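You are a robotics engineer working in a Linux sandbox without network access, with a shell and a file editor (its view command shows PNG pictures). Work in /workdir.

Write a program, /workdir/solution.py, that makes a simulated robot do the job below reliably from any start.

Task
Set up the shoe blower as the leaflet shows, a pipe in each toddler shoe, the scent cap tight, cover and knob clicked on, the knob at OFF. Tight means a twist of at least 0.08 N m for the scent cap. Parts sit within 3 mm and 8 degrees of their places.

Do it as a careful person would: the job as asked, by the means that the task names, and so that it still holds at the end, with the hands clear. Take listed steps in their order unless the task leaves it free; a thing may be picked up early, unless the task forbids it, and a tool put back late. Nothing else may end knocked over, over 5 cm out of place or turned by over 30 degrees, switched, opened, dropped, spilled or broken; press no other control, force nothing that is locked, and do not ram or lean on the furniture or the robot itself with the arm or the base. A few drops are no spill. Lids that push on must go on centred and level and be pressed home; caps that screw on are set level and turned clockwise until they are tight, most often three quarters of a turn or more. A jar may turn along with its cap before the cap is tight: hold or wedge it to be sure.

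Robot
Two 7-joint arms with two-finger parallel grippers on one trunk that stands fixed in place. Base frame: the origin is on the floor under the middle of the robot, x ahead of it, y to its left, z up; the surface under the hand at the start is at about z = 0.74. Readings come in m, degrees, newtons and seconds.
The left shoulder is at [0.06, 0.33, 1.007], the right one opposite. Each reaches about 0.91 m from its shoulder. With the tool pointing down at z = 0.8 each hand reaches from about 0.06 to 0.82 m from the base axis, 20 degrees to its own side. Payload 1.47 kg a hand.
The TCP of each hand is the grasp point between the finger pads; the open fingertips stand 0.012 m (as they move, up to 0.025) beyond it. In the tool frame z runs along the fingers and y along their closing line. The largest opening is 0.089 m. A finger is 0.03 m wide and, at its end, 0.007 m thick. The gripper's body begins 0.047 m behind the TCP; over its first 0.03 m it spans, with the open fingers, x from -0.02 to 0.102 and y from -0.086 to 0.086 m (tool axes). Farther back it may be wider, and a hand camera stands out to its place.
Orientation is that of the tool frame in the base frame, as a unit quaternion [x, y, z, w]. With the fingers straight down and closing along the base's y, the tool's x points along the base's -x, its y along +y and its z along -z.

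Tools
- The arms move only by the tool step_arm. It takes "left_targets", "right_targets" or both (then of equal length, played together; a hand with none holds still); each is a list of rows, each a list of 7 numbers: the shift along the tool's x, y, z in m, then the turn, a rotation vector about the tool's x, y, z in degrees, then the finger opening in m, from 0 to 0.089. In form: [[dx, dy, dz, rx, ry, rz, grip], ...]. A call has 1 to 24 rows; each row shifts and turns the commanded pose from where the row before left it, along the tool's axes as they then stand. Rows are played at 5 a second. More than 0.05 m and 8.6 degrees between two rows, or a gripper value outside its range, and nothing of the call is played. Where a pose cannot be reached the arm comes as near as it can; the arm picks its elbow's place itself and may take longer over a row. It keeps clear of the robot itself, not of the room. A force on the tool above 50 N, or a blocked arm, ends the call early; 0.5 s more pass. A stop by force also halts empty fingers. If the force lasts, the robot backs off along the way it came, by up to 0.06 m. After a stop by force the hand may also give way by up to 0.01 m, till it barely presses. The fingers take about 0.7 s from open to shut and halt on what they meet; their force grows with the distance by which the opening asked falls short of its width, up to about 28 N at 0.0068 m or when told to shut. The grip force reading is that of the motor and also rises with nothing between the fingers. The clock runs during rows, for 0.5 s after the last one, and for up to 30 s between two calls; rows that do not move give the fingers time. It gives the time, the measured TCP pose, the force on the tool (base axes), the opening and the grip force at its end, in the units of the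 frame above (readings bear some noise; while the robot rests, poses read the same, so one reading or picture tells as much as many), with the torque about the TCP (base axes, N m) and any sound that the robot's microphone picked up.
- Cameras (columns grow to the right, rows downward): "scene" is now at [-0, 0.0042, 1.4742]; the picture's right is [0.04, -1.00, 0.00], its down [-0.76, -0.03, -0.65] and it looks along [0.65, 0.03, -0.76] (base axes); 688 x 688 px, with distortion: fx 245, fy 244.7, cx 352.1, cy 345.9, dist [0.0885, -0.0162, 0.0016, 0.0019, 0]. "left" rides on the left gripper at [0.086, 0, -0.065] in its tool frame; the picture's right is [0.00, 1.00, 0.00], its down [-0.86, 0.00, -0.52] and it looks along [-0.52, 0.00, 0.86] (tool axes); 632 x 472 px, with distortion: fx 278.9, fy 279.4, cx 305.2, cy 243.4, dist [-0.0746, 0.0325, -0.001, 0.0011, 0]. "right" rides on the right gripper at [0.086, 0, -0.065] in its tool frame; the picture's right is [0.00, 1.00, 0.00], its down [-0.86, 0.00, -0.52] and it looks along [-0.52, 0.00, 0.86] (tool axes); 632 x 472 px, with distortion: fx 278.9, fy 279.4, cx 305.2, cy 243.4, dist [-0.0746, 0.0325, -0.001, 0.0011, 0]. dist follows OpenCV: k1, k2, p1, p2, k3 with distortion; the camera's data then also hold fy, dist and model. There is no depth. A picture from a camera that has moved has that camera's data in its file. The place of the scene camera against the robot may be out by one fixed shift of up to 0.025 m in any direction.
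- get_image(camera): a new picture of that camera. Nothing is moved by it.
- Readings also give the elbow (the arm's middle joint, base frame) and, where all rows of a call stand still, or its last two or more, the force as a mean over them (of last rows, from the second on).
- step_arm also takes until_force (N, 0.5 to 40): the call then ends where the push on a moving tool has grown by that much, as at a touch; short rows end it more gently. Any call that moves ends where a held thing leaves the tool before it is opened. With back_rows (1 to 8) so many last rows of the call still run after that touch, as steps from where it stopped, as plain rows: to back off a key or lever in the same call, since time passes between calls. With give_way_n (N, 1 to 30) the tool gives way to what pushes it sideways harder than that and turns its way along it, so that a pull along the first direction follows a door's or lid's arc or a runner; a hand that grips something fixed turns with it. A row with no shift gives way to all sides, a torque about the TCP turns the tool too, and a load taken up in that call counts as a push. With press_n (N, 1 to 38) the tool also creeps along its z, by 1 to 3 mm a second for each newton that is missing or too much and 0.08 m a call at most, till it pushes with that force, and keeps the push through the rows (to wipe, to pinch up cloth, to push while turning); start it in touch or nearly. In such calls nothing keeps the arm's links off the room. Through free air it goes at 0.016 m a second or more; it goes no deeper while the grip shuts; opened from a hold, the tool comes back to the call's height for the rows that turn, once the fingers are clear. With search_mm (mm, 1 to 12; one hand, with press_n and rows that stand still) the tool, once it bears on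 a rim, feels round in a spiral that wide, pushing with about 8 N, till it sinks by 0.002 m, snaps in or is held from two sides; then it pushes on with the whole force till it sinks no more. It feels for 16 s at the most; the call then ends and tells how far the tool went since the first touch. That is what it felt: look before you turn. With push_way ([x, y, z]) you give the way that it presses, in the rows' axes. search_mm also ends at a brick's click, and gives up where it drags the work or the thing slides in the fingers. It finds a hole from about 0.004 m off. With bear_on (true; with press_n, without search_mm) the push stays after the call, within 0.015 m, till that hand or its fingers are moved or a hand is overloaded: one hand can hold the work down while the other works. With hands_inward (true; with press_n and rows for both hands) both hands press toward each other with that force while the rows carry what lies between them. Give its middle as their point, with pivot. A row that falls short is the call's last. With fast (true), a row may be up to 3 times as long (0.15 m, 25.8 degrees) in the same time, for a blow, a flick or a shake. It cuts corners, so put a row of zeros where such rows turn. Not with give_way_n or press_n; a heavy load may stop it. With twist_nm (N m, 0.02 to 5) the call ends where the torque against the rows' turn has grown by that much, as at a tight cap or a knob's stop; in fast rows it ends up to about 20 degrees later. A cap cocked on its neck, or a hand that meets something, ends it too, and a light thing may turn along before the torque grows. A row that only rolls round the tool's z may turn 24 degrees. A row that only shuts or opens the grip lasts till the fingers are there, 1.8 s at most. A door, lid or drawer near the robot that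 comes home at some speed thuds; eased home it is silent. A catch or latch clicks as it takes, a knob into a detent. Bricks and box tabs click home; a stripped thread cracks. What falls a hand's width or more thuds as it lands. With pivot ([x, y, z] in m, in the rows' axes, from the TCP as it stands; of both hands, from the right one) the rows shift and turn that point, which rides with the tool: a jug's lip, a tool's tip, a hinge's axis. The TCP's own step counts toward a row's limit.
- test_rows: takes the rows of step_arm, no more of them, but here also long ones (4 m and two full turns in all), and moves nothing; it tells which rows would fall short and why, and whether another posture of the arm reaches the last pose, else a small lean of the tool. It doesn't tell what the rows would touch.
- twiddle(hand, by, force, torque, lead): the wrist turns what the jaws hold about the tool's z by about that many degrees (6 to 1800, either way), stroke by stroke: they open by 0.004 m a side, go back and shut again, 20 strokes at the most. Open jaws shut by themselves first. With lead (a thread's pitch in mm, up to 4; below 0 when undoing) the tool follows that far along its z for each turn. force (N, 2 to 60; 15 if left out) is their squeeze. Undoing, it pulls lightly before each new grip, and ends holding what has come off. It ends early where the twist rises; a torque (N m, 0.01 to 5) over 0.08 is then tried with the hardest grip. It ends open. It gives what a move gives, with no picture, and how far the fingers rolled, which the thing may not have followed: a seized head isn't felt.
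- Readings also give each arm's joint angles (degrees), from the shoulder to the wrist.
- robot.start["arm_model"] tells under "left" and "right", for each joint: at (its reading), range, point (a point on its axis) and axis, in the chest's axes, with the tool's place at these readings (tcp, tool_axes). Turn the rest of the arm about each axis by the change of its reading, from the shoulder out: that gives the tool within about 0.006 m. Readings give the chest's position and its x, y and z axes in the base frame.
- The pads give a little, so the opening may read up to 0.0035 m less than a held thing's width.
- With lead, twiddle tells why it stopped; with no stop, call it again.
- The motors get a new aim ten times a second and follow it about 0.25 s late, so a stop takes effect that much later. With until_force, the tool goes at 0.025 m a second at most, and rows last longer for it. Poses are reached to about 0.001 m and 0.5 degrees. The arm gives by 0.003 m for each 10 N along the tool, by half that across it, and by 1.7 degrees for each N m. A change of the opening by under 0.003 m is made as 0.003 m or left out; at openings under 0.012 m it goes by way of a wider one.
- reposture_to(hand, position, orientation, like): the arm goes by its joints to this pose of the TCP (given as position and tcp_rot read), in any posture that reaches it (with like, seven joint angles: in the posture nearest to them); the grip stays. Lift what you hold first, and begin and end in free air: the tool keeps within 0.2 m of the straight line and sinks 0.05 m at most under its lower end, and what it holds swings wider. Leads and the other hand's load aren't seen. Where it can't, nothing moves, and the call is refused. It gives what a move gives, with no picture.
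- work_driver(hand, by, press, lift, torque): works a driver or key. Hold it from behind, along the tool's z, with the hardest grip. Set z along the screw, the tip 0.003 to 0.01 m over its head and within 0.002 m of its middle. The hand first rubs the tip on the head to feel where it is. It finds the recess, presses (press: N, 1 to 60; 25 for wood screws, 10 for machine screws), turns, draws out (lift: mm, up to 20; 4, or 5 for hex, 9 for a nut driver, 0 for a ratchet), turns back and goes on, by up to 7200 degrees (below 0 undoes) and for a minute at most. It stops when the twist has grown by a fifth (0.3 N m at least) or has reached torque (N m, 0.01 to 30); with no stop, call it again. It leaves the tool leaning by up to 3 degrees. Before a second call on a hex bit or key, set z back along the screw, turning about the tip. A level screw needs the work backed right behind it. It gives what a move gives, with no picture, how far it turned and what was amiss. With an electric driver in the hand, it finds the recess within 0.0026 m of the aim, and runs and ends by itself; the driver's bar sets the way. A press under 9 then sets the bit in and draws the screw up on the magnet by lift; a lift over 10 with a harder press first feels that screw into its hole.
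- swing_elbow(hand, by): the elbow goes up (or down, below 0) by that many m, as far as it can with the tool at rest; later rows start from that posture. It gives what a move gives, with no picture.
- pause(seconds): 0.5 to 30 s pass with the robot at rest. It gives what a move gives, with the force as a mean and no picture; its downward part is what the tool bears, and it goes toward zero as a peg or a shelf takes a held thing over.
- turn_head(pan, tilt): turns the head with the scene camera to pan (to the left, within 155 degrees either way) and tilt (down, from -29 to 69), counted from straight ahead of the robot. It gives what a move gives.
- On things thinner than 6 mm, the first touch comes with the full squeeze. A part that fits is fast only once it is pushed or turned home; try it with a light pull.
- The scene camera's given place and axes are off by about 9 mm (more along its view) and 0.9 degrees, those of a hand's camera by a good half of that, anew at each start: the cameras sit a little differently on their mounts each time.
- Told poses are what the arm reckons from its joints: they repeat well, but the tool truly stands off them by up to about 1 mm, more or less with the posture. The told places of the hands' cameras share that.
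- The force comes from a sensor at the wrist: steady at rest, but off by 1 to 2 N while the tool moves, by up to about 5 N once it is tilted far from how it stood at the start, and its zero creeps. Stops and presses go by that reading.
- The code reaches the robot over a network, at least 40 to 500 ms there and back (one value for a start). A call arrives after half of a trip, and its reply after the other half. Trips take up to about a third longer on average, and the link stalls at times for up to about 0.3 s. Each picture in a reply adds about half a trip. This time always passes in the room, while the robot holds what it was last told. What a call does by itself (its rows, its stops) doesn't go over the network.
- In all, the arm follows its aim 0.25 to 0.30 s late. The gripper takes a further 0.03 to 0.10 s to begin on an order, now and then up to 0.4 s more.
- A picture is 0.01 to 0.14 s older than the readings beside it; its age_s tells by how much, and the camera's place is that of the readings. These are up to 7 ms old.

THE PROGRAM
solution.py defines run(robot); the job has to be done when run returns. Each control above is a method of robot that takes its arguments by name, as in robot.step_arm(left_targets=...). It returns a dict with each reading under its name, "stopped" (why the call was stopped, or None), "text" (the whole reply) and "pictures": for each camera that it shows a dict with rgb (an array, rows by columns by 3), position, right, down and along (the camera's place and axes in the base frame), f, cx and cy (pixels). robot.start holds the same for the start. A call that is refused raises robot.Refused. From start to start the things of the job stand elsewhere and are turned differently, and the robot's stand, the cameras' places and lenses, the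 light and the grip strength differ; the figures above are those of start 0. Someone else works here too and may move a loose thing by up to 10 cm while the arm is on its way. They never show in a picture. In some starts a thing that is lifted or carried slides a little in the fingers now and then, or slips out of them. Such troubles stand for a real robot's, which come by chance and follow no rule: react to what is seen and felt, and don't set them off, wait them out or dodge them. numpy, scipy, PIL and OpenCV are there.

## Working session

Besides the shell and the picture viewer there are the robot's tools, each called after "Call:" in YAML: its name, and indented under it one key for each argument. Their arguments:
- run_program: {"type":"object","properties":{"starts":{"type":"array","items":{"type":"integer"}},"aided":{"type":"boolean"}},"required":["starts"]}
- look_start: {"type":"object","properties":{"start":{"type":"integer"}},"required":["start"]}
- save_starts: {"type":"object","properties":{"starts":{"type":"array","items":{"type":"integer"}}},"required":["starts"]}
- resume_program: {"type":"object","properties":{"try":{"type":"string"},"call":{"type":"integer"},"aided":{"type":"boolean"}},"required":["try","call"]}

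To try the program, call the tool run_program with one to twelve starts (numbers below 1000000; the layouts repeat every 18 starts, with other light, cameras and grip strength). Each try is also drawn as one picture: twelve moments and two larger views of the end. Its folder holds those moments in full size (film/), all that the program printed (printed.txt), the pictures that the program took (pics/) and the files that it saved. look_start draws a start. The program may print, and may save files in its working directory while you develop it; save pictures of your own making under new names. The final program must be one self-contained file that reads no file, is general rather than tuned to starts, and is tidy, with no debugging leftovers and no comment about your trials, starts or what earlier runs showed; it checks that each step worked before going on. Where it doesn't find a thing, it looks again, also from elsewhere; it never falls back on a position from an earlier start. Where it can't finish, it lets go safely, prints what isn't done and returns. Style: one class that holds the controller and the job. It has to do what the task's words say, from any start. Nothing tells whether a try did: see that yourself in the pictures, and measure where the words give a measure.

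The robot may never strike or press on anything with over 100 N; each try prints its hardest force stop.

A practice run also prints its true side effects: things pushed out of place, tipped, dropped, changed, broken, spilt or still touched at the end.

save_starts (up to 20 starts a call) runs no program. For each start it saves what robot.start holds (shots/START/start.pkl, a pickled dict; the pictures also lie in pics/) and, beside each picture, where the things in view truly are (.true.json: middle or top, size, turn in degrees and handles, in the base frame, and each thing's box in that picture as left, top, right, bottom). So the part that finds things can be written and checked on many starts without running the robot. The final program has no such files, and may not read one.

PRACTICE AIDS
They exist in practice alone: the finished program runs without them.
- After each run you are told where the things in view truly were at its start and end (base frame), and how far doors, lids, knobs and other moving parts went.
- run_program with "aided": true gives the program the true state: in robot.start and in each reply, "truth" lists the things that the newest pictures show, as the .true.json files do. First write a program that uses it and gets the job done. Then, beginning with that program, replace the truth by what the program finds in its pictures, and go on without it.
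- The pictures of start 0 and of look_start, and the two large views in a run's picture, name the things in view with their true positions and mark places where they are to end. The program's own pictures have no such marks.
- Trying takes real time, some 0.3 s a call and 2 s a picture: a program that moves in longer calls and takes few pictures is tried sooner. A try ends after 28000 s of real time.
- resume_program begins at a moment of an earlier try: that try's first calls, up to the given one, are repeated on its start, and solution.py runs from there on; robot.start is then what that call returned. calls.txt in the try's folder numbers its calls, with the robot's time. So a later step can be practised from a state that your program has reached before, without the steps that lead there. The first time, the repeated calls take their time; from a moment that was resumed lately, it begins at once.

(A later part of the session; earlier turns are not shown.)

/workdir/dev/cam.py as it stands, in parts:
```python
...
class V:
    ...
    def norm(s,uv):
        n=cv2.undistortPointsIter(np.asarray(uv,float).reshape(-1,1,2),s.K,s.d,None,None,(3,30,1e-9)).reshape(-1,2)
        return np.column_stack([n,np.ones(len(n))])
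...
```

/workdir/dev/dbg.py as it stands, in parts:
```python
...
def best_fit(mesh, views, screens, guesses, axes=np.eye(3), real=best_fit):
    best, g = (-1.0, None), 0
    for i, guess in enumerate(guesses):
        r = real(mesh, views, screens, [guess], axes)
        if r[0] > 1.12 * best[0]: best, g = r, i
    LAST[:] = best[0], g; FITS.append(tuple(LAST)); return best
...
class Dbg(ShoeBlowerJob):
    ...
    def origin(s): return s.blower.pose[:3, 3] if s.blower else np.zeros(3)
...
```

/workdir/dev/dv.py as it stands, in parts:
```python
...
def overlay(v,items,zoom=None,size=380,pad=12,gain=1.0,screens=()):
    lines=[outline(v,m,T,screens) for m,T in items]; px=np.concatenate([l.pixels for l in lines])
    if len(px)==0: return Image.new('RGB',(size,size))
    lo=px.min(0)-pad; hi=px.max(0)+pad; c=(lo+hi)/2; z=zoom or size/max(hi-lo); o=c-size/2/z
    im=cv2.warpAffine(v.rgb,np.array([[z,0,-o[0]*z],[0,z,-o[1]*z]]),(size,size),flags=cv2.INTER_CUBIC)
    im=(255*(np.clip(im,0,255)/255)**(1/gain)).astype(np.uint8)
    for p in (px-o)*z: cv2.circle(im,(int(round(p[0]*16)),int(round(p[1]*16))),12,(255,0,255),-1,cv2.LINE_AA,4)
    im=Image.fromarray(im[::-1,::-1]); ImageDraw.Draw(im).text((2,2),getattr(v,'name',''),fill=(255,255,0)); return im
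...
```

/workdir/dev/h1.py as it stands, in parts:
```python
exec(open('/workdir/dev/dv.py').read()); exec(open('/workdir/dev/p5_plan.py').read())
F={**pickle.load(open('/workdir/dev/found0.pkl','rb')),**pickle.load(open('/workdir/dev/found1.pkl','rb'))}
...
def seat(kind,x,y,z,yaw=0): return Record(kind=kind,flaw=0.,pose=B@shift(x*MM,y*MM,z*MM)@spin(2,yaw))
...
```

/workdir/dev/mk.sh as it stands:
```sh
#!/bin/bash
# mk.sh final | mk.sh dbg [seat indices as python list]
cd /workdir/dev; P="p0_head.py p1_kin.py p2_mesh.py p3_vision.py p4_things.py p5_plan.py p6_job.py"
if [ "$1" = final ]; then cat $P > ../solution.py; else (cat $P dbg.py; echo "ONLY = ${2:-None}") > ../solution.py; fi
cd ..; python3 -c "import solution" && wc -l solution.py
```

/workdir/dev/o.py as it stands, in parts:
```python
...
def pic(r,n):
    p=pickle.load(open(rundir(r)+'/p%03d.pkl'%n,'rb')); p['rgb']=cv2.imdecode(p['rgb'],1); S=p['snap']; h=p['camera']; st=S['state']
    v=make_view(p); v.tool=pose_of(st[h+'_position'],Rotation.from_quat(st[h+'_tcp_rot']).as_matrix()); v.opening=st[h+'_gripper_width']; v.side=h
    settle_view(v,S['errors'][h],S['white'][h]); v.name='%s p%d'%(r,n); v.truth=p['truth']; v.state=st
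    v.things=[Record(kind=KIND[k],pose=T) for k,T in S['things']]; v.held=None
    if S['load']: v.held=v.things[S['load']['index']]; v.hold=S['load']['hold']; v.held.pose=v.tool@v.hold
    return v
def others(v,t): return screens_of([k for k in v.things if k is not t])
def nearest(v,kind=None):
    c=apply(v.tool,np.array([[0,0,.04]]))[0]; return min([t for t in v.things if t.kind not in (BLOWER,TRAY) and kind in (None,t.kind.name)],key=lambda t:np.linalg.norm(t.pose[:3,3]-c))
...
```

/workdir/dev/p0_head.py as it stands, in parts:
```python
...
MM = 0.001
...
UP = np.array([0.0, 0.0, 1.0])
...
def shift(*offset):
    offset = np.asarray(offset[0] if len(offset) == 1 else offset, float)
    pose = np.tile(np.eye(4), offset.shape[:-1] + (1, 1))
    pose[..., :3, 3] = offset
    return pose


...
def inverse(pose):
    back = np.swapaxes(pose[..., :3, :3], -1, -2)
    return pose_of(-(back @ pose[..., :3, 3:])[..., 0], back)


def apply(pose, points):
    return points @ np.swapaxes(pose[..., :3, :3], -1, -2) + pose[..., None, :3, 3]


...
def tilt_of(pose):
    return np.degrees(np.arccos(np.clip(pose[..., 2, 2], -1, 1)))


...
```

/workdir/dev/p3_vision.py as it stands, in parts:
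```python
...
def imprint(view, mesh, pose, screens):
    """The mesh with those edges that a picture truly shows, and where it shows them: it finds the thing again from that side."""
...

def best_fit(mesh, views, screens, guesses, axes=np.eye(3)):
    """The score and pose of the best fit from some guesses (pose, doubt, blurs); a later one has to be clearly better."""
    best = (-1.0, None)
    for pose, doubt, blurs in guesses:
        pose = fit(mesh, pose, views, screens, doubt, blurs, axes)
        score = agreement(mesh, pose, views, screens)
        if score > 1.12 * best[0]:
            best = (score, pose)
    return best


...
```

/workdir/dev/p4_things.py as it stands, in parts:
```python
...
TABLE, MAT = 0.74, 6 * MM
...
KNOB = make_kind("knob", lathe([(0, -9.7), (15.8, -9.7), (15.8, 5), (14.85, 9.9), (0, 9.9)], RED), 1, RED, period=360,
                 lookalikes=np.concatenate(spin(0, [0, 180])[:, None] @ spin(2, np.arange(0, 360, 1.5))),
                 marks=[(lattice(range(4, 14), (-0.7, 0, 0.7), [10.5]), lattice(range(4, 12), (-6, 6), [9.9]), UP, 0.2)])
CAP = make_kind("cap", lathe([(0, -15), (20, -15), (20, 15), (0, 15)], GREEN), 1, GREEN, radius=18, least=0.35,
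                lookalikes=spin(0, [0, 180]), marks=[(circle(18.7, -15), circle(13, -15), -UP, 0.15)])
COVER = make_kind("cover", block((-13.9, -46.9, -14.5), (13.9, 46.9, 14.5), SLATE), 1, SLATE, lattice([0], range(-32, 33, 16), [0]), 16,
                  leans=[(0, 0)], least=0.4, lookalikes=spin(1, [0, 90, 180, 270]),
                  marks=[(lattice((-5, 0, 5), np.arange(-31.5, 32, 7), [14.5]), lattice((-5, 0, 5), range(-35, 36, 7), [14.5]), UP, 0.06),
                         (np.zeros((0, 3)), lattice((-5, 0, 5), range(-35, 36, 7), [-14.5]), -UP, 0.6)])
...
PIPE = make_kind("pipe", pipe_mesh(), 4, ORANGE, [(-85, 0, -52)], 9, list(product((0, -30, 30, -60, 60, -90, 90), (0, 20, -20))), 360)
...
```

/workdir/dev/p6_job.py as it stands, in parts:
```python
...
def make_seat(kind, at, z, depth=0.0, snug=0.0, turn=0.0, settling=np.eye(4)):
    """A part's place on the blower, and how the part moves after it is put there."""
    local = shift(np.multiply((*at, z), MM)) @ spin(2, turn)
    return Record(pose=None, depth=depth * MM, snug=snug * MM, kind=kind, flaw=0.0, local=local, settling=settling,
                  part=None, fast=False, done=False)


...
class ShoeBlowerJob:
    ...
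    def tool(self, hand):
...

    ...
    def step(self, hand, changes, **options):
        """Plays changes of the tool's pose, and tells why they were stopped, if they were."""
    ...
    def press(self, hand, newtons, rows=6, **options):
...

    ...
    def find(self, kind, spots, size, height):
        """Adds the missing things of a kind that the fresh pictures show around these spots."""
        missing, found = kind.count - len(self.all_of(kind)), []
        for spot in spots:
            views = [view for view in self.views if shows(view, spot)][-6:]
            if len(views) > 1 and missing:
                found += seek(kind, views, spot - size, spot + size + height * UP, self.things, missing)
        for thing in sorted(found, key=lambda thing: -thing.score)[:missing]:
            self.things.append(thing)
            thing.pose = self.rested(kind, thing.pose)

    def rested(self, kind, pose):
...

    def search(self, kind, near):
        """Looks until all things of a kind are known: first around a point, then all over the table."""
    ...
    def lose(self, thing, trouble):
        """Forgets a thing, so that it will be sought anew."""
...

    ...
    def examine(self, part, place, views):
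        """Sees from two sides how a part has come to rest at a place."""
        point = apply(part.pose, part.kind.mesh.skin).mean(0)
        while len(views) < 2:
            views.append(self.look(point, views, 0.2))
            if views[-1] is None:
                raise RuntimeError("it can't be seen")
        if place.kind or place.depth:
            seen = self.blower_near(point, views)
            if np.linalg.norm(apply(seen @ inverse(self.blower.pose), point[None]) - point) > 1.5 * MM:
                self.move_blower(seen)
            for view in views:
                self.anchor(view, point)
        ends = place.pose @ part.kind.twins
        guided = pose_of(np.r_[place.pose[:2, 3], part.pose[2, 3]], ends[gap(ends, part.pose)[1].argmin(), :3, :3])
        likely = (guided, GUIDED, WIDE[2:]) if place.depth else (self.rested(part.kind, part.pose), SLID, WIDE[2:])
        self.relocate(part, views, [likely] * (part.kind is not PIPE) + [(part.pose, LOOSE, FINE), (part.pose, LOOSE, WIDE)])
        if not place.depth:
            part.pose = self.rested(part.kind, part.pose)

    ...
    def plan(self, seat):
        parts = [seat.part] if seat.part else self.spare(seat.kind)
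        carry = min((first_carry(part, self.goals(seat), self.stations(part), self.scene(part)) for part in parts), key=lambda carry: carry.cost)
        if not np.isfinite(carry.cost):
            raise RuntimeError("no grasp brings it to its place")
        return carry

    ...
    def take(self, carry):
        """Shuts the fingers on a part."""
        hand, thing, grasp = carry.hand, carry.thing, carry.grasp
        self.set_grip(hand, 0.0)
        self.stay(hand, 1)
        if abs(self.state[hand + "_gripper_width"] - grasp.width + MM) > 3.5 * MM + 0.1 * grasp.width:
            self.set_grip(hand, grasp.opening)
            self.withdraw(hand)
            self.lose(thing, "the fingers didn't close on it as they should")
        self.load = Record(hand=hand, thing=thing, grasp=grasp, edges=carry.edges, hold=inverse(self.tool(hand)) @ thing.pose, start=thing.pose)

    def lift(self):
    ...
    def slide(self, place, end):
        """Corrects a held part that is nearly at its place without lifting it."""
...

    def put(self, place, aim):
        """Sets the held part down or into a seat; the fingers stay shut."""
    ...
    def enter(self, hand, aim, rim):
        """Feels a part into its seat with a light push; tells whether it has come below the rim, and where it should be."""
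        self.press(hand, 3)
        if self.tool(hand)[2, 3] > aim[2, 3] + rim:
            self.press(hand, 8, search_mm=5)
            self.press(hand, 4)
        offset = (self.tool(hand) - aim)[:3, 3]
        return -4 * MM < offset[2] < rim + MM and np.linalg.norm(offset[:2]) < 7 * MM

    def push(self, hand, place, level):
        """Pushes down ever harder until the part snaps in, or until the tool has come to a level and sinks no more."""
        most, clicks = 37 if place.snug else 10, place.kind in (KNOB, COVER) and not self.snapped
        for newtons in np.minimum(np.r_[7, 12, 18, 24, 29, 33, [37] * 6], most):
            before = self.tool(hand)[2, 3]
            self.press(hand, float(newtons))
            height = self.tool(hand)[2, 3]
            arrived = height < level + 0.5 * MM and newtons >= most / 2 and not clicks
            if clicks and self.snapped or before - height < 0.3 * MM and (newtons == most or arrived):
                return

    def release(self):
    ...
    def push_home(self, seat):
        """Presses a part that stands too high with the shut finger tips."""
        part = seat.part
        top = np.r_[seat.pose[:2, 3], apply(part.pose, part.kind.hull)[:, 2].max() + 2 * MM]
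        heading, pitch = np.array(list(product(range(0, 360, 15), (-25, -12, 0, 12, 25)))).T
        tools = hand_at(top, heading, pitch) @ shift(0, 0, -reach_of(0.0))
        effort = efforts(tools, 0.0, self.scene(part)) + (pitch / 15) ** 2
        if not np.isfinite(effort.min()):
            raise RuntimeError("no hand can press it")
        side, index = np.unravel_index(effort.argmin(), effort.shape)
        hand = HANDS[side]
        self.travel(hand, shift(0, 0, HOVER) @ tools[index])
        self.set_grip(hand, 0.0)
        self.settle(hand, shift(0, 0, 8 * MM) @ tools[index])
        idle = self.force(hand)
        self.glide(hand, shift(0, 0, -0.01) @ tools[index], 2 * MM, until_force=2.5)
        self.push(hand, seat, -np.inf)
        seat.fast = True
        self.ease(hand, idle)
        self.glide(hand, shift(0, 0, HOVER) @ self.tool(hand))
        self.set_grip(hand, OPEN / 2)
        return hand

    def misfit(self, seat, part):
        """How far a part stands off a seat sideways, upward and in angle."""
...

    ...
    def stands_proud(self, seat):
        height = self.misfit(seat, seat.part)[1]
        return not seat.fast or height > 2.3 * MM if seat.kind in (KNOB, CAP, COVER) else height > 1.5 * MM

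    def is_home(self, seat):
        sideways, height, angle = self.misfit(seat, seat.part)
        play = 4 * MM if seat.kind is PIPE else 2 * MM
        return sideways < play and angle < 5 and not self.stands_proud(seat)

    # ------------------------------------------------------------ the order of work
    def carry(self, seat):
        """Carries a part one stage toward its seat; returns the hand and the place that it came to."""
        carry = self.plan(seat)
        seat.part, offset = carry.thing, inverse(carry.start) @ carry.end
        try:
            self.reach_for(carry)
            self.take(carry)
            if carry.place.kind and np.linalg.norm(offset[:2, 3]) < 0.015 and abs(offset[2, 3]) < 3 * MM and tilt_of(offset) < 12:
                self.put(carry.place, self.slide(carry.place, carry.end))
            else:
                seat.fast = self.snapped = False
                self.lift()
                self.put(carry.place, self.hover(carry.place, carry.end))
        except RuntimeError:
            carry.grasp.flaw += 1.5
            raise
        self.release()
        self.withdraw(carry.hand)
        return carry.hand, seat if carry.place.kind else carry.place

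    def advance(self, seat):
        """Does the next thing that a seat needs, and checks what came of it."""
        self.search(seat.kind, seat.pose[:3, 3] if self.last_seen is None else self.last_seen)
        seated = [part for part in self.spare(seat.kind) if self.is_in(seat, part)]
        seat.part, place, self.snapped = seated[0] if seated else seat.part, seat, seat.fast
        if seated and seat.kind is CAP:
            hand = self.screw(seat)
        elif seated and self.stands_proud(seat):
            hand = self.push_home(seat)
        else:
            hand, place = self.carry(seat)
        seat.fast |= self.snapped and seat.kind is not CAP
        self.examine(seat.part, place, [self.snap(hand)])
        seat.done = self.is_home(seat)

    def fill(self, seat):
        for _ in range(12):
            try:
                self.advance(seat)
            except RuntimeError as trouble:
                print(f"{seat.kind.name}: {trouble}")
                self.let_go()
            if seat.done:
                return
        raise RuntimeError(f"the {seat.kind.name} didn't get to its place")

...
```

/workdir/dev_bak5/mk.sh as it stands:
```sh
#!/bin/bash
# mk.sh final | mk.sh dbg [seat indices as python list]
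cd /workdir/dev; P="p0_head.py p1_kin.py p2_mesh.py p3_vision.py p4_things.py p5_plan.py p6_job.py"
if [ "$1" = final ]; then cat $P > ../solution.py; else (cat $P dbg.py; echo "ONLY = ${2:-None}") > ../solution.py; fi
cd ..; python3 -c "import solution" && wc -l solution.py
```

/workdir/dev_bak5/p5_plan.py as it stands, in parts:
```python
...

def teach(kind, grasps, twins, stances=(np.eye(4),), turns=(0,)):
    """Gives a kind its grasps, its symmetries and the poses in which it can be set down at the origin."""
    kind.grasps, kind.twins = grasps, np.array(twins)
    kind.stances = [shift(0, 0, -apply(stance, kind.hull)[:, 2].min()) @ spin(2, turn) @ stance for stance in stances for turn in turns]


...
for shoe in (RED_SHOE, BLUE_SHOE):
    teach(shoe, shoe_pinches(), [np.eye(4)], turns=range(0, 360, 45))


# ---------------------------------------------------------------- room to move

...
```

```bash
cd /workdir && cat dev/p0_head.py dev/p1_kin.py dev/o.py dev/lg.sh dev/t1.py dev/slip.py; dev/lg.sh 4 | tail -40
```

```text
"""Sets up the shoe blower from its leaflet with two arms and their hand cameras."""
from contextlib import suppress
from itertools import product
from types import SimpleNamespace as Record

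import cv2
import numpy as np
from scipy.ndimage import gaussian_filter, maximum_filter
from scipy.optimize import linear_sum_assignment
from scipy.spatial import cKDTree
from scipy.spatial.transform import Rotation

MM = 0.001
HANDS = ("left", "right")
UP = np.array([0.0, 0.0, 1.0])
OPEN = 0.089


# ---------------------------------------------------------------- poses (4 x 4 matrices)

def spin(axis, degrees):
    """Turn about x, y or z (axis 0, 1 or 2); an array of angles gives an array of poses."""
    angle = np.radians(degrees)
    i, j = (axis + 1) % 3, (axis + 2) % 3
    pose = np.tile(np.eye(4), np.shape(angle) + (1, 1))
    pose[..., i, i] = pose[..., j, j] = np.cos(angle)
    pose[..., j, i] = np.sin(angle)
    pose[..., i, j] = -np.sin(angle)
    return pose


def shift(*offset):
    offset = np.asarray(offset[0] if len(offset) == 1 else offset, float)
    pose = np.tile(np.eye(4), offset.shape[:-1] + (1, 1))
    pose[..., :3, 3] = offset
    return pose


def pose_of(position, rotation):
    pose = shift(position)
    pose[..., :3, :3] = rotation
    return pose


def inverse(pose):
    back = np.swapaxes(pose[..., :3, :3], -1, -2)
    return pose_of(-(back @ pose[..., :3, 3:])[..., 0], back)


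def apply(pose, points):
    return points @ np.swapaxes(pose[..., :3, :3], -1, -2) + pose[..., None, :3, 3]


def twist(change):
    """The pose of a small change: three shifts and a rotation vector."""
    return pose_of(change[..., :3], Rotation.from_rotvec(change[..., 3:]).as_matrix())


def unit(vectors):
    return vectors / np.maximum(np.linalg.norm(vectors, axis=-1, keepdims=True), 1e-12)


def wrap(degrees):
    return (degrees + 180.0) % 360.0 - 180.0


def gap(a, b):
    """Distance and angle in degrees between two poses."""
    cosine = (np.sum(a[..., :3, :3] * b[..., :3, :3], axis=(-1, -2)) - 1) / 2
    return np.linalg.norm(a[..., :3, 3] - b[..., :3, 3], axis=-1), np.degrees(np.arccos(np.clip(cosine, -1, 1)))


def blend(a, b, share):
    turn = Rotation.from_matrix(a[:3, :3].T @ b[:3, :3]).as_rotvec()
    return pose_of(a[:3, 3] + share * (b[:3, 3] - a[:3, 3]), a[:3, :3] @ Rotation.from_rotvec(share * turn).as_matrix())


def turn_onto(a, b):
    """The least rotation that takes one direction onto another."""
    axis = np.cross(a, b)
    return Rotation.from_rotvec(unit(axis) * np.arctan2(np.linalg.norm(axis), a @ b)).as_matrix()


def tilt_of(pose):
    return np.degrees(np.arccos(np.clip(pose[..., 2, 2], -1, 1)))


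def yaw_of(pose):
    return np.degrees(np.arctan2(pose[..., 1, 0], pose[..., 0, 0]))


def hand_at(position, heading=0.0, pitch=0.0):
    """Tool pose with the fingers down, leaning by pitch toward heading, the camera behind them."""
    return shift(position) @ spin(2, heading) @ spin(1, 180.0 - np.asarray(pitch))


# ---------------------------------------------------------------- the arms

SHOULDER = {"left": np.array([0.06, 0.33, 1.007]), "right": np.array([0.06, -0.33, 1.007])}
SIDE = {"left": 1.0, "right": -1.0}
UPPER_ARM = np.array([0.0525, 0.0, 0.293])
FOREARM = np.array([-0.0775, 0.0, 0.3425])
WRIST = np.array([-0.076, 0.0, 0.2468])
LOWEST = np.array([-175.0, -116.0, -175.0, -3.0, -175.0, -95.0, -175.0])
HIGHEST = np.array([175.0, 118.0, 175.0, 181.0, 175.0, 178.0, 175.0])


def forward(hand, joints):
    """Tool pose and the chain of link ends (shoulder, elbow, wrist, flange) at these joint angles."""
    q = np.moveaxis(np.asarray(joints, float), -1, 0)
    roll = -SIDE[hand] * q
    elbow = shift(SHOULDER[hand]) @ spin(2, roll[0]) @ spin(1, q[1]) @ spin(2, roll[2]) @ shift(UPPER_ARM) @ spin(1, q[3])
    wrist = elbow @ shift(FOREARM) @ spin(2, roll[4]) @ spin(1, q[5])
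    tool = wrist @ shift(WRIST) @ spin(2, roll[6] + 180.0)
    chain = [np.broadcast_to(shift(SHOULDER[hand]), tool.shape), elbow, elbow @ shift(FOREARM[0], 0, 0.06), wrist,
             tool @ shift(0, 0, -WRIST[2]), tool @ shift(0, 0, -0.13)]
    return tool, np.stack([link[..., :3, 3] for link in chain], -2)


def postures(hand, tools, step=4.0):
    """All postures that reach the tool poses, sampled along the last joint, each with its strain."""
    last = np.arange(-172.0, 172.1, step)
    frame = np.asarray(tools)[..., None, None, :, :] @ spin(2, -180.0 - last)[:, None]
    axes = frame[..., :3, :3]
    wrist = frame[..., :3, 3] - axes @ WRIST - SHOULDER[hand]
    upper, fore = np.linalg.norm(UPPER_ARM), np.linalg.norm(FOREARM)
    straight = np.arctan2(UPPER_ARM[0], UPPER_ARM[2]) - np.arctan2(FOREARM[0], FOREARM[2])
    with np.errstate(invalid="ignore"):
        q4 = straight + np.arccos((np.sum(wrist ** 2, -1) - upper ** 2 - fore ** 2) / (2 * upper * fore))
        across = UPPER_ARM[0] * np.cos(q4) - UPPER_ARM[2] * np.sin(q4) + FOREARM[0]
        along = UPPER_ARM[0] * np.sin(q4) + UPPER_ARM[2] * np.cos(q4) + FOREARM[2]
        a, b, c = np.moveaxis((wrist[..., None, :] @ axes)[..., 0, :], -1, 0)
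        q6 = np.array([1.0, -1.0]) * np.arccos(along / np.hypot(a, c)) - np.arctan2(a, c)
        q5 = np.arctan2(0.0, across) - np.arctan2(b, a * np.cos(q6) + c * np.sin(q6))
        q4, q5, q6 = np.degrees(np.broadcast_arrays(q4, q5, q6))
        arm = frame @ spin(1, -q6) @ spin(2, -q5) @ spin(1, -q4)
        q1 = np.degrees(np.arctan2(arm[..., 1, 2], arm[..., 0, 2]))
        q3 = np.degrees(np.arctan2(arm[..., 2, 1], -arm[..., 2, 0]))
        q = np.stack(np.broadcast_arrays(q1, tilt_of(arm), q3, q4, wrap(q5), wrap(q6), last[:, None]), -1)
        q[..., ::2] *= -SIDE[hand]
        elbow = arm[..., :3, :3] @ UPPER_ARM
        outward = SIDE[hand] * np.sum(unit(np.cross(UP, wrist)) * arm[..., :3, 2], -1)
        q = np.stack([q, wrap(q * (1, -1, 1, 1, 1, 1, 1) + (180, 0, 180, 0, 0, 0, 0))], -2)
        margin = np.minimum(q - LOWEST, HIGHEST - q).min(-1)
        strain = (4 * (outward[..., None] - 0.2) ** 2 + (q[..., 4] / 90) ** 2 + np.maximum(0, 1 - margin / 25) ** 2 * 2
                  + np.maximum(0, (62 - q[..., 3]) / 9) ** 2 + np.maximum(0, (25 - q[..., 5]) / 30) ** 2
                  + np.maximum(0, 1 - np.abs(q[..., 1]) / 12) ** 2 + np.maximum(0, np.abs(q[..., 0]) / 90 - 1) ** 2)
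        usable = (margin > 4) & (q[..., 3] > 36) & (np.abs(q[..., 4]) < 110) & ((elbow[..., 2] > 0.02) & (outward > -0.45))[..., None]
    shape = q.shape[:-4] + (-1,)
    return q.reshape(shape + (7,)), np.where(usable, strain, np.inf).reshape(shape)
import pickle, glob, os, time, sys
exec(''.join(open('/workdir/dev/'+f).read() for f in ['p0_head.py','p1_kin.py','p2_mesh.py','p3_vision.py','p4_things.py','p5_plan.py','p6_job.py','dbg.py']))
from PIL import Image, ImageDraw
_s=open('/workdir/dev/dv.py').read(); exec(_s[_s.index('def overlay'):_s.index('def shapefit')])
def rundir(r): return sorted(glob.glob('/workdir/runs/%s'%(r if '_' in str(r) else '*_start%s'%r)))[-1]
def pic(r,n):
    p=pickle.load(open(rundir(r)+'/p%03d.pkl'%n,'rb')); p['rgb']=cv2.imdecode(p['rgb'],1); S=p['snap']; h=p['camera']; st=S['state']
    v=make_view(p); v.tool=pose_of(st[h+'_position'],Rotation.from_quat(st[h+'_tcp_rot']).as_matrix()); v.opening=st[h+'_gripper_width']; v.side=h
    settle_view(v,S['errors'][h],S['white'][h]); v.name='%s p%d'%(r,n); v.truth=p['truth']; v.state=st
    v.things=[Record(kind=KIND[k],pose=T) for k,T in S['things']]; v.held=None
    if S['load']: v.held=v.things[S['load']['index']]; v.hold=S['load']['hold']; v.held.pose=v.tool@v.hold
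    return v
def others(v,t): return screens_of([k for k in v.things if k is not t])
def nearest(v,kind=None):
    c=apply(v.tool,np.array([[0,0,.04]]))[0]; return min([t for t in v.things if t.kind not in (BLOWER,TRAY) and kind in (None,t.kind.name)],key=lambda t:np.linalg.norm(t.pose[:3,3]-c))
def show(items,size=330,cols=4,gain=1.3):
    ims=[]
    for r,n,*k in items:
        v=pic(r,n); t=v.held or nearest(v,*k); ims.append(overlay(v,[(t.kind.mesh,t.pose)],size=size,pad=30,gain=gain,screens=others(v,t)))
    row(ims,cols=cols)
def full(items,cols=2,marks=True):
    ims=[]
    for r,n in items:
        v=pic(r,n); im=np.clip(v.rgb,0,255).astype(np.uint8).copy()
        for t in v.things*marks:
            for p in outline(v,t.kind.mesh,t.pose,others(v,t)).pixels: cv2.circle(im,(int(p[0]*16),int(p[1]*16)),8,(255,0,255),-1,cv2.LINE_AA,4)
        im=Image.fromarray(im[::-1,::-1]); ImageDraw.Draw(im).text((2,2),v.name,fill=(255,255,0)); ims.append(im)
    row(ims,cols=cols)
if __name__=='__main__' and len(sys.argv)>2 and sys.argv[0].endswith('o.py'):
    (full if sys.argv[1]=='f' else show)([(a.split(':')[0],int(a.split(':')[1]),*a.split(':')[2:]) for a in sys.argv[2:]])
#!/bin/bash
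# lg.sh RUNDIRSUFFIX [from [to]] : compact log
f=$(ls -d /workdir/runs/*_start$1 | tail -1)/log.txt
awk -v a=${2:-0} -v b=${3:-99999} '{ if ($1+0>0) t=$1 } t>=a && t<=b' $f | grep -v "until_force': 2.5\|it sank and" | sed 's/  */ /g; s/^ //' | cut -d' ' -f1- | cut -c1-140
# offline examine on saved pictures: t1.py RUN
exec(open('/workdir/dev/o.py').read().split("if __name__")[0])
import re
def fake(v):
    j=ShoeBlowerJob.__new__(ShoeBlowerJob); j.things=v.things; j.blower=v.things[0]; j.seats=leaflet_order(); j.load=None; j.views=[]
    j.move_blower(j.blower.pose); return j
if __name__=='__main__':
  for r in sys.argv[1:]:
    L=open(rundir(r)+'/log.txt').read().split('\n')
    for a,b in zip(L,L[1:]):
        m=re.search(r'fit exam p(\d+)',a); k=re.search(r'HOME ([a-z ]+) ',b)
        if not m or not k: continue
        n=int(m[1]); vs=[pic(r,n-1),pic(r,n)]; v=vs[1]; j=fake(v); kind=KIND[k[1].strip()]
        pairs=[(gap(s.pose,t.pose)[0],i,ii) for i,s in enumerate(j.seats) if s.kind is kind for ii,t in enumerate(j.things) if t.kind is kind and shows(v,t.pose[:3,3])]
        if kind.count>1: pairs=[(np.linalg.norm(project(v,j.things[ii].pose[:3,3])[0]-v.centre)+1e3*d,i,ii) for d,i,ii in pairs]
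        _,i,ii=min(pairs); seat,part=j.seats[i],j.things[ii]; b0=j.blower.pose
        try: j.examine(part,seat,vs); e=''
        except RuntimeError as x: e=str(x)
        d=Record(robot=Record(truth=v.truth)); mf=j.misfit(seat,part)
        print(r,n,kind.name,'%.2f g%d'%tuple(LAST),'mis %.1f %.1f %.1f'%(mf[0]*1e3,mf[1]*1e3,mf[2]),Dbg.err(d,kind,part.pose),'B',V((j.blower.pose-b0)[:3,3]*1e3) if j.blower.pose is not b0 else '',e)
# slip.py RUNPREFIX : in-hand fits; error of the hold before and after each fit (anchored where possible), only where either is large
exec(open('/workdir/dev/t1.py').read().split("if __name__=='__main__':\n  for")[0])
def terr(v,kind,pose):
    name,T=TRUTH[kind.name]; c=apply(pose,inverse(T)[None,:3,3])[0]; K=[k for k in v.truth if k['name']==name]
    if K: k=min(K,key=lambda k:np.linalg.norm(c-k['centre'])); return (c-k['centre'])@v.tool[:3,:3]*1e3
for d in sorted(glob.glob('/workdir/runs/%s*'%sys.argv[1])):
    r=os.path.basename(d); n=0
    for l in open(d+'/log.txt'):
        m=re.search(r'fit held p(\d+) (\S+) g(\d) \((.*?)\) \((.*?)\)',l)
        if not m or 'T?' in l: continue
        v=pic(r,int(m[1])); n+=1
        if len(sys.argv)>2 and sys.argv[2] in v.held.kind.name: continue
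        a=terr(v,v.held.kind,v.held.pose); b=np.array(re.search(r'T\((.*?)\)',l)[1].split(),float)@v.tool[:3,:3]
        if max(np.linalg.norm(a),np.linalg.norm(b))>2.2 or m[3]=='1': print(r[4:],'p'+m[1],v.held.kind.name,m[2],'g'+m[3],'rot',m[5],'before',V(a),'after',V(b))
1285 926 SLIDE
1286 928 fit held p132 0.28 g1 (-7.5 -0.5 5.4) (0.4 -3.9 0.6) T(-4.7 0.3 -7.1) t4/0
1290 931 put (-0.5 0.3 -7.0) 0.3
1300 940 fit exam p134 0.51 g2 (4.2 -1.2 8.4) 0.4 T(0.5 0.5 0.9) t0/0
1300 940 NOTHOME red shoe 3.4 0.0 0.3
1300 940 PLAN red shoe L 3.4 w44 (-119.6 149.1 6.0) l14>0 h-179 -> seat (-122.7 150.2 6.0) l14>0 h179 cpu1
1309 947 fit pick p135 0.59 g0 (-0.2 0.2 -0.0) 0.0 T(0.2 0.7 -0.0) t0/0
1314 952 fit pick p136 0.54 g0 (-0.1 -0.1 0.0) 0.1 T(0.2 0.5 0.0) t0/0
1322 958 SLIDE
1323 960 fit held p138 0.28 g1 (-7.8 0.4 5.0) (-0.3 -4.5 -0.8) T(-4.7 0.4 -7.0) t5/0
1325 962 put (-0.3 -0.1 -7.0) 0.3
1336 971 fit exam p140 0.49 g2 (4.4 0.2 8.4) 0.6 T(0.2 -0.4 0.9) t0/0
1336 971 NOTHOME red shoe 3.9 0.0 0.5
1336 971 PLAN red shoe L 3.4 w44 (-118.9 150.1 6.0) l14>0 h179 -> seat (-122.7 150.2 6.0) l14>0 h179 cpu1
1345 978 fit pick p141 0.61 g0 (-0.3 0.3 0.0) 0.1 T(-0.2 -0.2 0.0) t0/0
1349 983 fit pick p142 0.58 g0 (-0.0 0.0 0.0) 0.0 T(-0.2 -0.2 0.0) t0/0
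1359 991 SLIDE
1360 993 fit held p144 0.29 g1 (-7.1 0.1 5.0) (0.3 -4.2 -1.2) T(-4.6 -0.2 -6.8) t4/0
1364 996 put (0.2 -0.0 -7.1) 0.3
1375 1005 fit exam p146 0.49 g1 (4.2 -0.1 8.1) 1.2 T(0.5 -0.5 0.7) t0/0
1375 1005 NOTHOME red shoe 4.1 0.0 1.4
1375 1005 PLAN red shoe L 3.4 w44 (-118.6 150.1 6.0) l14>-1 h178 -> seat (-122.7 150.2 6.0) l14>0 h179 cpu1
1384 1012 fit pick p147 0.62 g0 (-0.3 0.3 -0.0) 0.0 T(0.1 -0.2 -0.0) t0/0
1389 1017 fit pick p148 0.57 g0 (-0.0 -0.1 0.0) 0.0 T(0.1 -0.3 0.0) t0/0
1399 1025 SLIDE
1400 1027 fit held p150 0.29 g1 (-7.3 0.1 5.8) (0.6 -3.8 -0.0) T(-4.5 0.4 -7.6) t4/0
1406 1031 put (-1.6 -1.3 -7.8) 0.1
1417 1040 fit exam p152 0.49 g2 (4.3 -0.2 9.1) 0.9 T(0.5 0.2 0.8) t0/0
1417 1040 NOTHOME red shoe 2.6 0.0 0.8
1417 1040 PLAN red shoe L 3.4 w44 (-120.5 148.8 6.0) l14>0 h179 -> seat (-122.7 150.2 6.0) l14>0 h179 cpu1
1426 1047 fit pick p153 0.61 g0 (-0.3 0.2 0.0) 0.1 T(0.2 0.4 0.0) t0/0
1431 1052 fit pick p154 0.56 g0 (0.1 0.0 0.0) 0.0 T(0.3 0.4 0.0) t0/0
1438 1057 SLIDE
1439 1059 fit held p156 0.30 g1 (-8.0 0.9 4.4) (-0.6 -4.7 -1.1) T(-4.8 0.1 -6.4) t5/0
1444 1063 put (0.6 1.9 -6.4) 0.5
1455 1072 fit exam p158 0.48 g1 (4.3 0.4 8.1) 1.5 T(0.1 0.2 1.1) t1/0
1455 1072 NOTHOME red shoe 5.5 0.0 1.1
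Stopped: the red shoe didn't get to its place
Not done: red shoe, blue shoe, red shoe, blue shoe, pipe, pipe, pipe, pipe
1460 1074 END cpu 82 mem 331
```

```bash
cd /workdir && cat > dev/t4.py <<'EOF'
# shoe in-hand test: t4.py
exec(open('/workdir/dev/t1.py').read().split("if __name__=='__main__':\n  for")[0])
def terr(v,kind,pose):
    name,T=TRUTH[kind.name]; c=apply(pose,inverse(T)[None,:3,3])[0]; K=[k for k in v.truth if k['name']==name]
    if K: k=min(K,key=lambda k:np.linalg.norm(c-k['centre'])); return (c-k['centre'])@v.tool[:3,:3]*1e3
def squeezed(edges,hold,ratio):
    way=hold[1,:3]
    return Record(**{**vars(edges),'points':edges.points-np.outer((edges.points-(0,0,.025))@way*(1-ratio),way)})
for d in sorted(glob.glob('/workdir/runs/016*')):
    r=os.path.basename(d); imps=[int(m) for m in re.findall(r'imprint p(\d+)',open(d+'/moves.txt').read())]; c=0
    for l in open(d+'/log.txt'):
        m=re.search(r'fit held p(\d+) (\S+) g(\d) \((.*?)\) \((.*?)\)',l)
        if not m: continue
        n=int(m[1]); i=max(k for k in imps if k<n)
        if n-i>2 and c>0: continue
        v=pic(r,n)
        if 'shoe' not in v.held.kind.name: continue
        c+=1
        if c>4: break
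        u=pic(r,i); t=nearest(u,v.held.kind.name); E=imprint(u,t.kind.mesh,t.pose,others(u,t)); hold=inverse(u.tool)@t.pose; held=v.tool@hold
        out=[]
        for ratio in (.92,.88,.85,.82,.78):
            s,p=best_fit(squeezed(E,hold,ratio),[v],[],[(held,HELD,FINE),(held,SLIPPED,WIDE)],v.tool[:3,:3])
            out.append('%.2f g%d %s'%(s,LAST[1],V(terr(v,t.kind,p))))
        print(r[4:],i,n,'w%.1f'%(v.opening*1e3),'pre',V(terr(v,t.kind,held)),' | '.join(out))
EOF
export OMP_NUM_THREADS=1; python3 dev/t4.py
```

```text
start11 100 101 w43.7 pre (-0.3 0.0 -0.9) 0.18 g0 (-1.8 0.4 0.7) | 0.19 g0 (-1.1 0.7 -1.0) | 0.21 g0 (-0.1 0.8 -2.7) | 0.19 g0 (0.6 0.9 -3.4) | 0.15 g0 (0.1 0.4 -2.8)
start11 100 102 w43.7 pre (0.4 -0.7 -1.2) 0.23 g1 (-3.1 1.2 -0.2) | 0.21 g0 (-0.4 0.5 -1.3) | 0.22 g0 (0.7 0.4 -3.0) | 0.20 g0 (0.9 -0.2 -3.4) | 0.17 g0 (1.0 -0.1 -3.2)
start11 108 109 w43.7 pre (0.8 -0.4 -1.2) 0.19 g0 (-2.0 -0.6 0.3) | 0.21 g0 (0.1 -0.3 -0.1) | 0.18 g0 (1.0 -0.2 -1.6) | 0.16 g0 (2.1 0.0 -3.1) | 0.15 g1 (4.1 -0.1 -5.1)
start11 114 115 w43.1 pre (-0.1 -0.6 -1.4) 0.18 g1 (-3.6 1.6 -2.3) | 0.18 g0 (-0.6 -0.1 -0.2) | 0.19 g1 (-0.1 2.1 -4.3) | 0.18 g1 (1.3 0.9 -4.3) | 0.15 g1 (3.8 0.1 -4.7)
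start16 92 93 w43.2 pre (-0.4 -0.5 -0.7) 0.21 g0 (-2.1 -1.2 0.5) | 0.29 g0 (-1.2 -0.4 0.5) | 0.28 g0 (-0.3 -0.2 -1.0) | 0.26 g0 (0.9 0.3 -1.7) | 0.20 g0 (0.5 -0.4 -1.5)
start16 92 94 w43.2 pre (-1.0 0.3 -1.1) 0.26 g1 (-4.4 -0.6 1.1) | 0.30 g0 (-1.5 0.4 0.4) | 0.29 g0 (-0.7 0.6 -1.1) | 0.27 g0 (0.5 1.0 -1.8) | 0.20 g0 (-0.8 0.3 -1.3)
start16 100 101 w43.6 pre (-1.0 0.4 -0.9) 0.22 g1 (-3.9 -0.6 0.2) | 0.22 g0 (-1.1 -0.3 -0.0) | 0.19 g0 (-0.3 0.5 -2.1) | 0.19 g0 (1.1 0.4 -3.0) | 0.16 g1 (2.9 1.5 -5.0)
start16 106 107 w43.2 pre (0.0 0.5 -0.8) 0.21 g1 (-3.2 0.2 0.7) | 0.23 g0 (-0.4 0.1 0.4) | 0.21 g0 (0.9 0.6 -0.1) | 0.19 g0 (1.7 0.7 -2.7) | 0.16 g1 (3.5 1.8 -5.5)
start3 94 95 w43.7 pre (-0.4 -0.2 -1.7) 0.17 g0 (-1.2 0.9 0.1) | 0.22 g0 (-0.4 0.4 -0.6) | 0.20 g0 (0.4 0.1 -1.6) | 0.18 g1 (1.6 0.2 -5.6) | 0.12 g1 (3.3 0.6 -9.1)
start3 94 96 w43.7 pre (0.3 0.2 -1.1) 0.20 g0 (-0.1 1.3 0.0) | 0.26 g0 (0.4 0.5 -0.2) | 0.23 g0 (1.2 0.3 -0.9) | 0.18 g0 (0.7 0.3 -0.7) | 0.15 g1 (5.8 -0.3 -5.7)
start3 102 103 w43.7 pre (-0.1 -0.4 -1.0) 0.22 g0 (-2.2 0.1 2.1) | 0.22 g0 (-0.2 -0.1 0.2) | 0.20 g0 (1.3 -0.3 -1.0) | 0.15 g0 (2.8 -0.6 -2.4) | 0.17 g1 (5.8 -1.1 -4.8)
start3 108 109 w43.7 pre (0.3 0.4 -1.1) 0.19 g0 (-1.6 0.7 2.1) | 0.20 g0 (0.2 0.5 0.3) | 0.18 g0 (1.6 0.2 -1.0) | 0.15 g0 (3.2 0.0 -2.6) | 0.14 g1 (6.1 -0.4 -5.0)
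start4 81 82 w42.9 pre (0.4 0.1 -0.7) 0.21 g0 (-0.5 0.9 0.3) | 0.27 g0 (-0.5 0.1 0.4) | 0.29 g0 (0.8 0.1 -0.2) | 0.29 g0 (1.9 0.5 -2.5) | 0.21 g0 (1.2 0.2 -2.5)
start4 81 83 w42.9 pre (0.1 0.1 -1.2) 0.21 g0 (-0.8 1.2 -0.1) | 0.28 g0 (-0.7 0.1 0.1) | 0.26 g0 (0.5 0.4 -1.6) | 0.27 g0 (1.6 0.2 -2.8) | 0.20 g0 (1.0 0.2 -2.8)
start4 93 94 w42.9 pre (-0.7 1.1 -0.9) 0.27 g1 (-3.3 -0.3 2.9) | 0.26 g0 (-1.3 0.3 0.9) | 0.26 g0 (-0.5 0.3 0.5) | 0.22 g0 (0.5 0.6 -1.7) | 0.22 g1 (2.7 1.2 -2.5)
start4 93 95 w42.9 pre (-0.4 0.9 -1.6) 0.26 g1 (-2.7 0.6 1.9) | 0.25 g0 (-0.7 0.0 0.4) | 0.25 g0 (-0.0 0.0 -0.1) | 0.21 g0 (0.9 0.2 -2.3) | 0.25 g1 (-1.5 2.0 0.1)
```

```bash
cd /workdir && cat > dev/t5.py <<'EOF'
exec(open('/workdir/dev/t4.py').read().split("for d in sorted")[0])
from scipy.optimize import minimize
def scaled(edges,S,c=(0,0,.025)): return Record(**{**vars(edges),'points':(edges.points-c)*S+c})
ims=[]
for r,i,n in (('016_start16',92,94),('016_start4',81,83),('016_start3',94,96),('016_start11',108,109)):
    v=pic(r,n);u=pic(r,i); t=nearest(u,v.held.kind.name); E=imprint(u,t.kind.mesh,t.pose,others(u,t)); hold=inverse(u.tool)@t.pose; held=v.tool@hold
    best=[]
    for sx,sy,sz in product((1,1.03,1.06),(.88,.85,.82),(1,1.04,1.08)):
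        s,p=best_fit(scaled(E,(sx,sy,sz)),[v],[],[(held,HELD,FINE)],v.tool[:3,:3]); best.append((round(s,2),sx,sy,sz,V(terr(v,t.kind,p))))
    print(r,n,sorted(best)[::-1][:4])
    ims+=[overlay(u,[(E,t.pose)],size=420,pad=30,gain=1.3),overlay(v,[(scaled(E,(1,.87,1)),held)],size=420,pad=30,gain=1.3)]
row(ims[:4],cols=2)
EOF
export OMP_NUM_THREADS=1; python3 dev/t5.py
```

```text
016_start16 94 [(np.float64(0.3), 1, 0.88, 1, '(-1.5 0.4 0.4)'), (np.float64(0.29), 1, 0.88, 1.04, '(-1.9 0.2 0.5)'), (np.float64(0.29), 1, 0.85, 1, '(-0.7 0.6 -1.1)'), (np.float64(0.28), 1.03, 0.88, 1.04, '(-3.7 0.3 1.2)')]
016_start4 83 [(np.float64(0.29), 1, 0.85, 1.08, '(0.1 0.7 -0.9)'), (np.float64(0.29), 1, 0.82, 1.08, '(1.4 0.2 -1.6)'), (np.float64(0.28), 1, 0.88, 1, '(-0.7 0.1 0.1)'), (np.float64(0.27), 1, 0.85, 1.04, '(0.4 0.6 -1.1)')]
016_start3 96 [(np.float64(0.26), 1, 0.88, 1, '(0.4 0.5 -0.2)'), (np.float64(0.25), 1, 0.88, 1.04, '(0.1 0.4 0.7)'), (np.float64(0.23), 1.03, 0.88, 1, '(-1.6 0.5 0.7)'), (np.float64(0.23), 1, 0.88, 1.08, '(0.0 0.4 0.8)')]
016_start11 109 [(np.float64(0.21), 1, 0.88, 1, '(0.1 -0.3 -0.1)'), (np.float64(0.21), 1, 0.85, 1.08, '(0.6 -0.3 -1.4)'), (np.float64(0.2), 1.03, 0.88, 1, '(-1.9 -0.4 0.4)'), (np.float64(0.2), 1, 0.88, 1.08, '(-0.4 -1.2 -0.1)')]
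```

View /workdir/v/a.png

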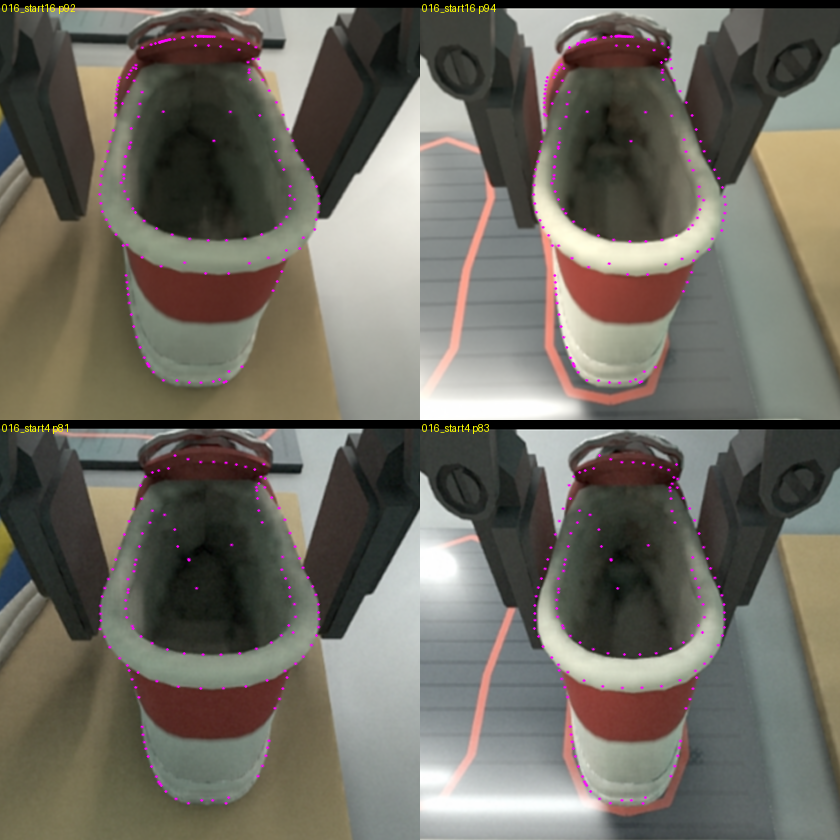

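```bash
cd /workdir && cp -r dev dev_bak6 && python3 - <<'EOF'
import re
p='dev/p6_job.py'; s=open(p).read()
def rep(a,b,cnt=1):
    global s
    assert s.count(a)>=1,(a,s.count(a)); s=s.replace(a,b)
rep('''part=None, fast=False, done=False)''','''part=None, fast=False, pushes=0, tries=0, done=False)''')
# find
rep('''        for thing in sorted(found, key=lambda thing: -thing.score)[:missing]:
            self.things.append(thing)
            thing.pose = self.rested(kind, thing.pose)
''','''        for thing in found:
            x, y, _ = (inverse(self.blower.pose) @ thing.pose)[:3, 3]
            thing.score *= (x < 0.105 or abs(y) > 0.24) * (0.75 if apply(thing.pose, kind.hull)[:, 2].min() > TABLE + 0.03 else 1)
        for thing in sorted(found, key=lambda thing: -thing.score)[:missing]:
            if thing.score > 0.9 * kind.least:
                self.things.append(thing)
                thing.pose = self.rested(kind, thing.pose)
''')
rep('''            if np.linalg.norm(apply(seen @ inverse(self.blower.pose), point[None]) - point) > 1.5 * MM:''',
    '''            if np.linalg.norm((apply(seen @ inverse(self.blower.pose), point[None])[0] - point)[:2]) > 2.5 * MM:''')
rep('''            raise RuntimeError("no grasp brings it to its place")
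''','''            self.lose(carry.thing, "no grasp brings it to its place")
''')
rep('''        self.load = Record(hand=hand, thing=thing, grasp=grasp, edges=carry.edges, hold=inverse(self.tool(hand)) @ thing.pose, start=thing.pose)
''','''        hold = inverse(self.tool(hand)) @ thing.pose
        self.load = Record(hand=hand, thing=thing, grasp=grasp, edges=squeezed(carry.edges, hold[1, :3], thing.kind.give), hold=hold, start=thing.pose)
''')
rep('''        self.press(hand, 3)
        if self.tool(hand)[2, 3] > aim[2, 3] + rim:
            self.press(hand, 8, search_mm=5)
            self.press(hand, 4)
''','''        self.press(hand, 3)
        for spiral in (2, 5):
            if self.tool(hand)[2, 3] > aim[2, 3] + rim:
                self.press(hand, 8, search_mm=spiral)
                self.press(hand, 4)
''')
rep('''        most, clicks = 37 if place.snug else 10, place.kind in (KNOB, COVER) and not self.snapped
        for newtons in np.minimum(np.r_[7, 12, 18, 24, 29, 33, [37] * 6], most):
            before = self.tool(hand)[2, 3]
            self.press(hand, float(newtons))
            height = self.tool(hand)[2, 3]
            arrived = height < level + 0.5 * MM and newtons >= most / 2 and not clicks
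            if clicks and self.snapped or before - height < 0.3 * MM and (newtons == most or arrived):
                return
''','''        most, clicks = 38 if place.snug else 10, place.kind in (KNOB, COVER) and not self.snapped
        for newtons in (7, 12, 18, 24, 29, 33, 38, 38, 38, 38):
            before = self.tool(hand)[2, 3]
            self.press(hand, min(newtons, most), 14 if newtons == 38 else 6)
            height = self.tool(hand)[2, 3]
            arrived = height < level + 0.5 * MM and newtons >= most / 2 and not clicks
            if clicks and self.snapped or height < level - 2.5 * MM or before - height < 0.3 * MM and (newtons >= most or arrived):
                return
''')
rep('''        self.push(hand, seat, -np.inf)
        seat.fast = True
''','''        self.push(hand, seat, -np.inf)
        if seat.pushes and seat.snug and not self.snapped:
            self.press(hand, 30)
            self.step(hand, shift(np.tile(-UP @ self.tool(hand)[:3, :3] * 2 * MM, (6, 1))))
        seat.pushes += 1
''')
rep('''        height = self.misfit(seat, seat.part)[1]
        return not seat.fast or height > 2.3 * MM if seat.kind in (KNOB, CAP, COVER) else height > 1.5 * MM

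    def is_home(self, seat):
        sideways, height, angle = self.misfit(seat, seat.part)
        play = 4 * MM if seat.kind is PIPE else 2 * MM
        return sideways < play and angle < 5 and not self.stands_proud(seat)
''','''        if seat.kind in (KNOB, CAP, COVER) and not seat.fast and seat.pushes < 3:
            return True
        return self.misfit(seat, seat.part)[1] > (2.5 if seat.fast or seat.pushes or seat.kind is PIPE else 1.5) * MM

    def takes_push(self, seat):
        """Whether a push may still bring a part home; one that stays cocked has to be put on anew."""
        sideways, height, angle = self.misfit(seat, seat.part)
        return self.stands_proud(seat) and seat.pushes < (3 if sideways < 2 * MM and angle < 3 else 1)

    def is_home(self, seat):
        """Whether a seat's part is in place; the first tries have to leave a margin."""
        sideways, height, angle = self.misfit(seat, seat.part)
        margin = 0.65 if seat.tries < 4 else 0.95
        return sideways < margin * (6 if seat.kind is PIPE else 3) * MM and angle < margin * 8 and not self.stands_proud(seat)
''')
rep('''            if carry.place.kind and np.linalg.norm(offset[:2, 3]) < 0.015 and abs(offset[2, 3]) < 3 * MM and tilt_of(offset) < 12:
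                self.put(carry.place, self.slide(carry.place, carry.end))
            else:
                seat.fast = self.snapped = False
''','''            near = carry.place.kind and np.linalg.norm(offset[:2, 3]) < 0.015 and abs(offset[2, 3]) < 4 * MM and tilt_of(offset) < 14
            if near and (seat.fast or not seat.snug):
                self.put(carry.place, self.slide(carry.place, carry.end))
            else:
                seat.fast, seat.pushes, self.snapped = False, 0, False
''')
rep('''        elif seated and self.stands_proud(seat):''','''        elif seated and self.takes_push(seat):''')
rep('''        for _ in range(12):
            try:''','''        for seat.tries in range(12):
            try:''')
open(p,'w').write(s)

p='dev/p3_vision.py'; s=open(p).read()
rep('''def best_fit(mesh''','''def squeezed(mesh, way, share):
    """The mesh with its edges as they lie when a grip takes a share off its width along a direction."""
    return Record(**{**vars(mesh), "points": mesh.points - np.outer((mesh.points - mesh.skin.mean(0)) @ way * share, way)})


def best_fit(mesh''')
open(p,'w').write(s)

p='dev/p5_plan.py'; s=open(p).read()
rep('''def teach(kind, grasps, twins, stances=(np.eye(4),), turns=(0,)):
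    """Gives a kind its grasps, its symmetries and the poses in which it can be set down at the origin."""
    kind.grasps, kind.twins = grasps, np.array(twins)''','''def teach(kind, grasps, twins, stances=(np.eye(4),), turns=(0,), give=0.0):
    """Gives a kind its grasps, its symmetries, the poses in which it can be set down at the origin, and its give in a grip."""
    kind.grasps, kind.twins, kind.give = grasps, np.array(twins), give''')
rep('''turns=range(0, 360, 45))


# ----''','''turns=range(0, 360, 45), give=0.13)


# ----''')
open(p,'w').write(s)
EOF
dev/mk.sh dbg '[5,6,7,8,9,10,11,12,13,14,15,16]'
```

```text
1802 solution.py
```

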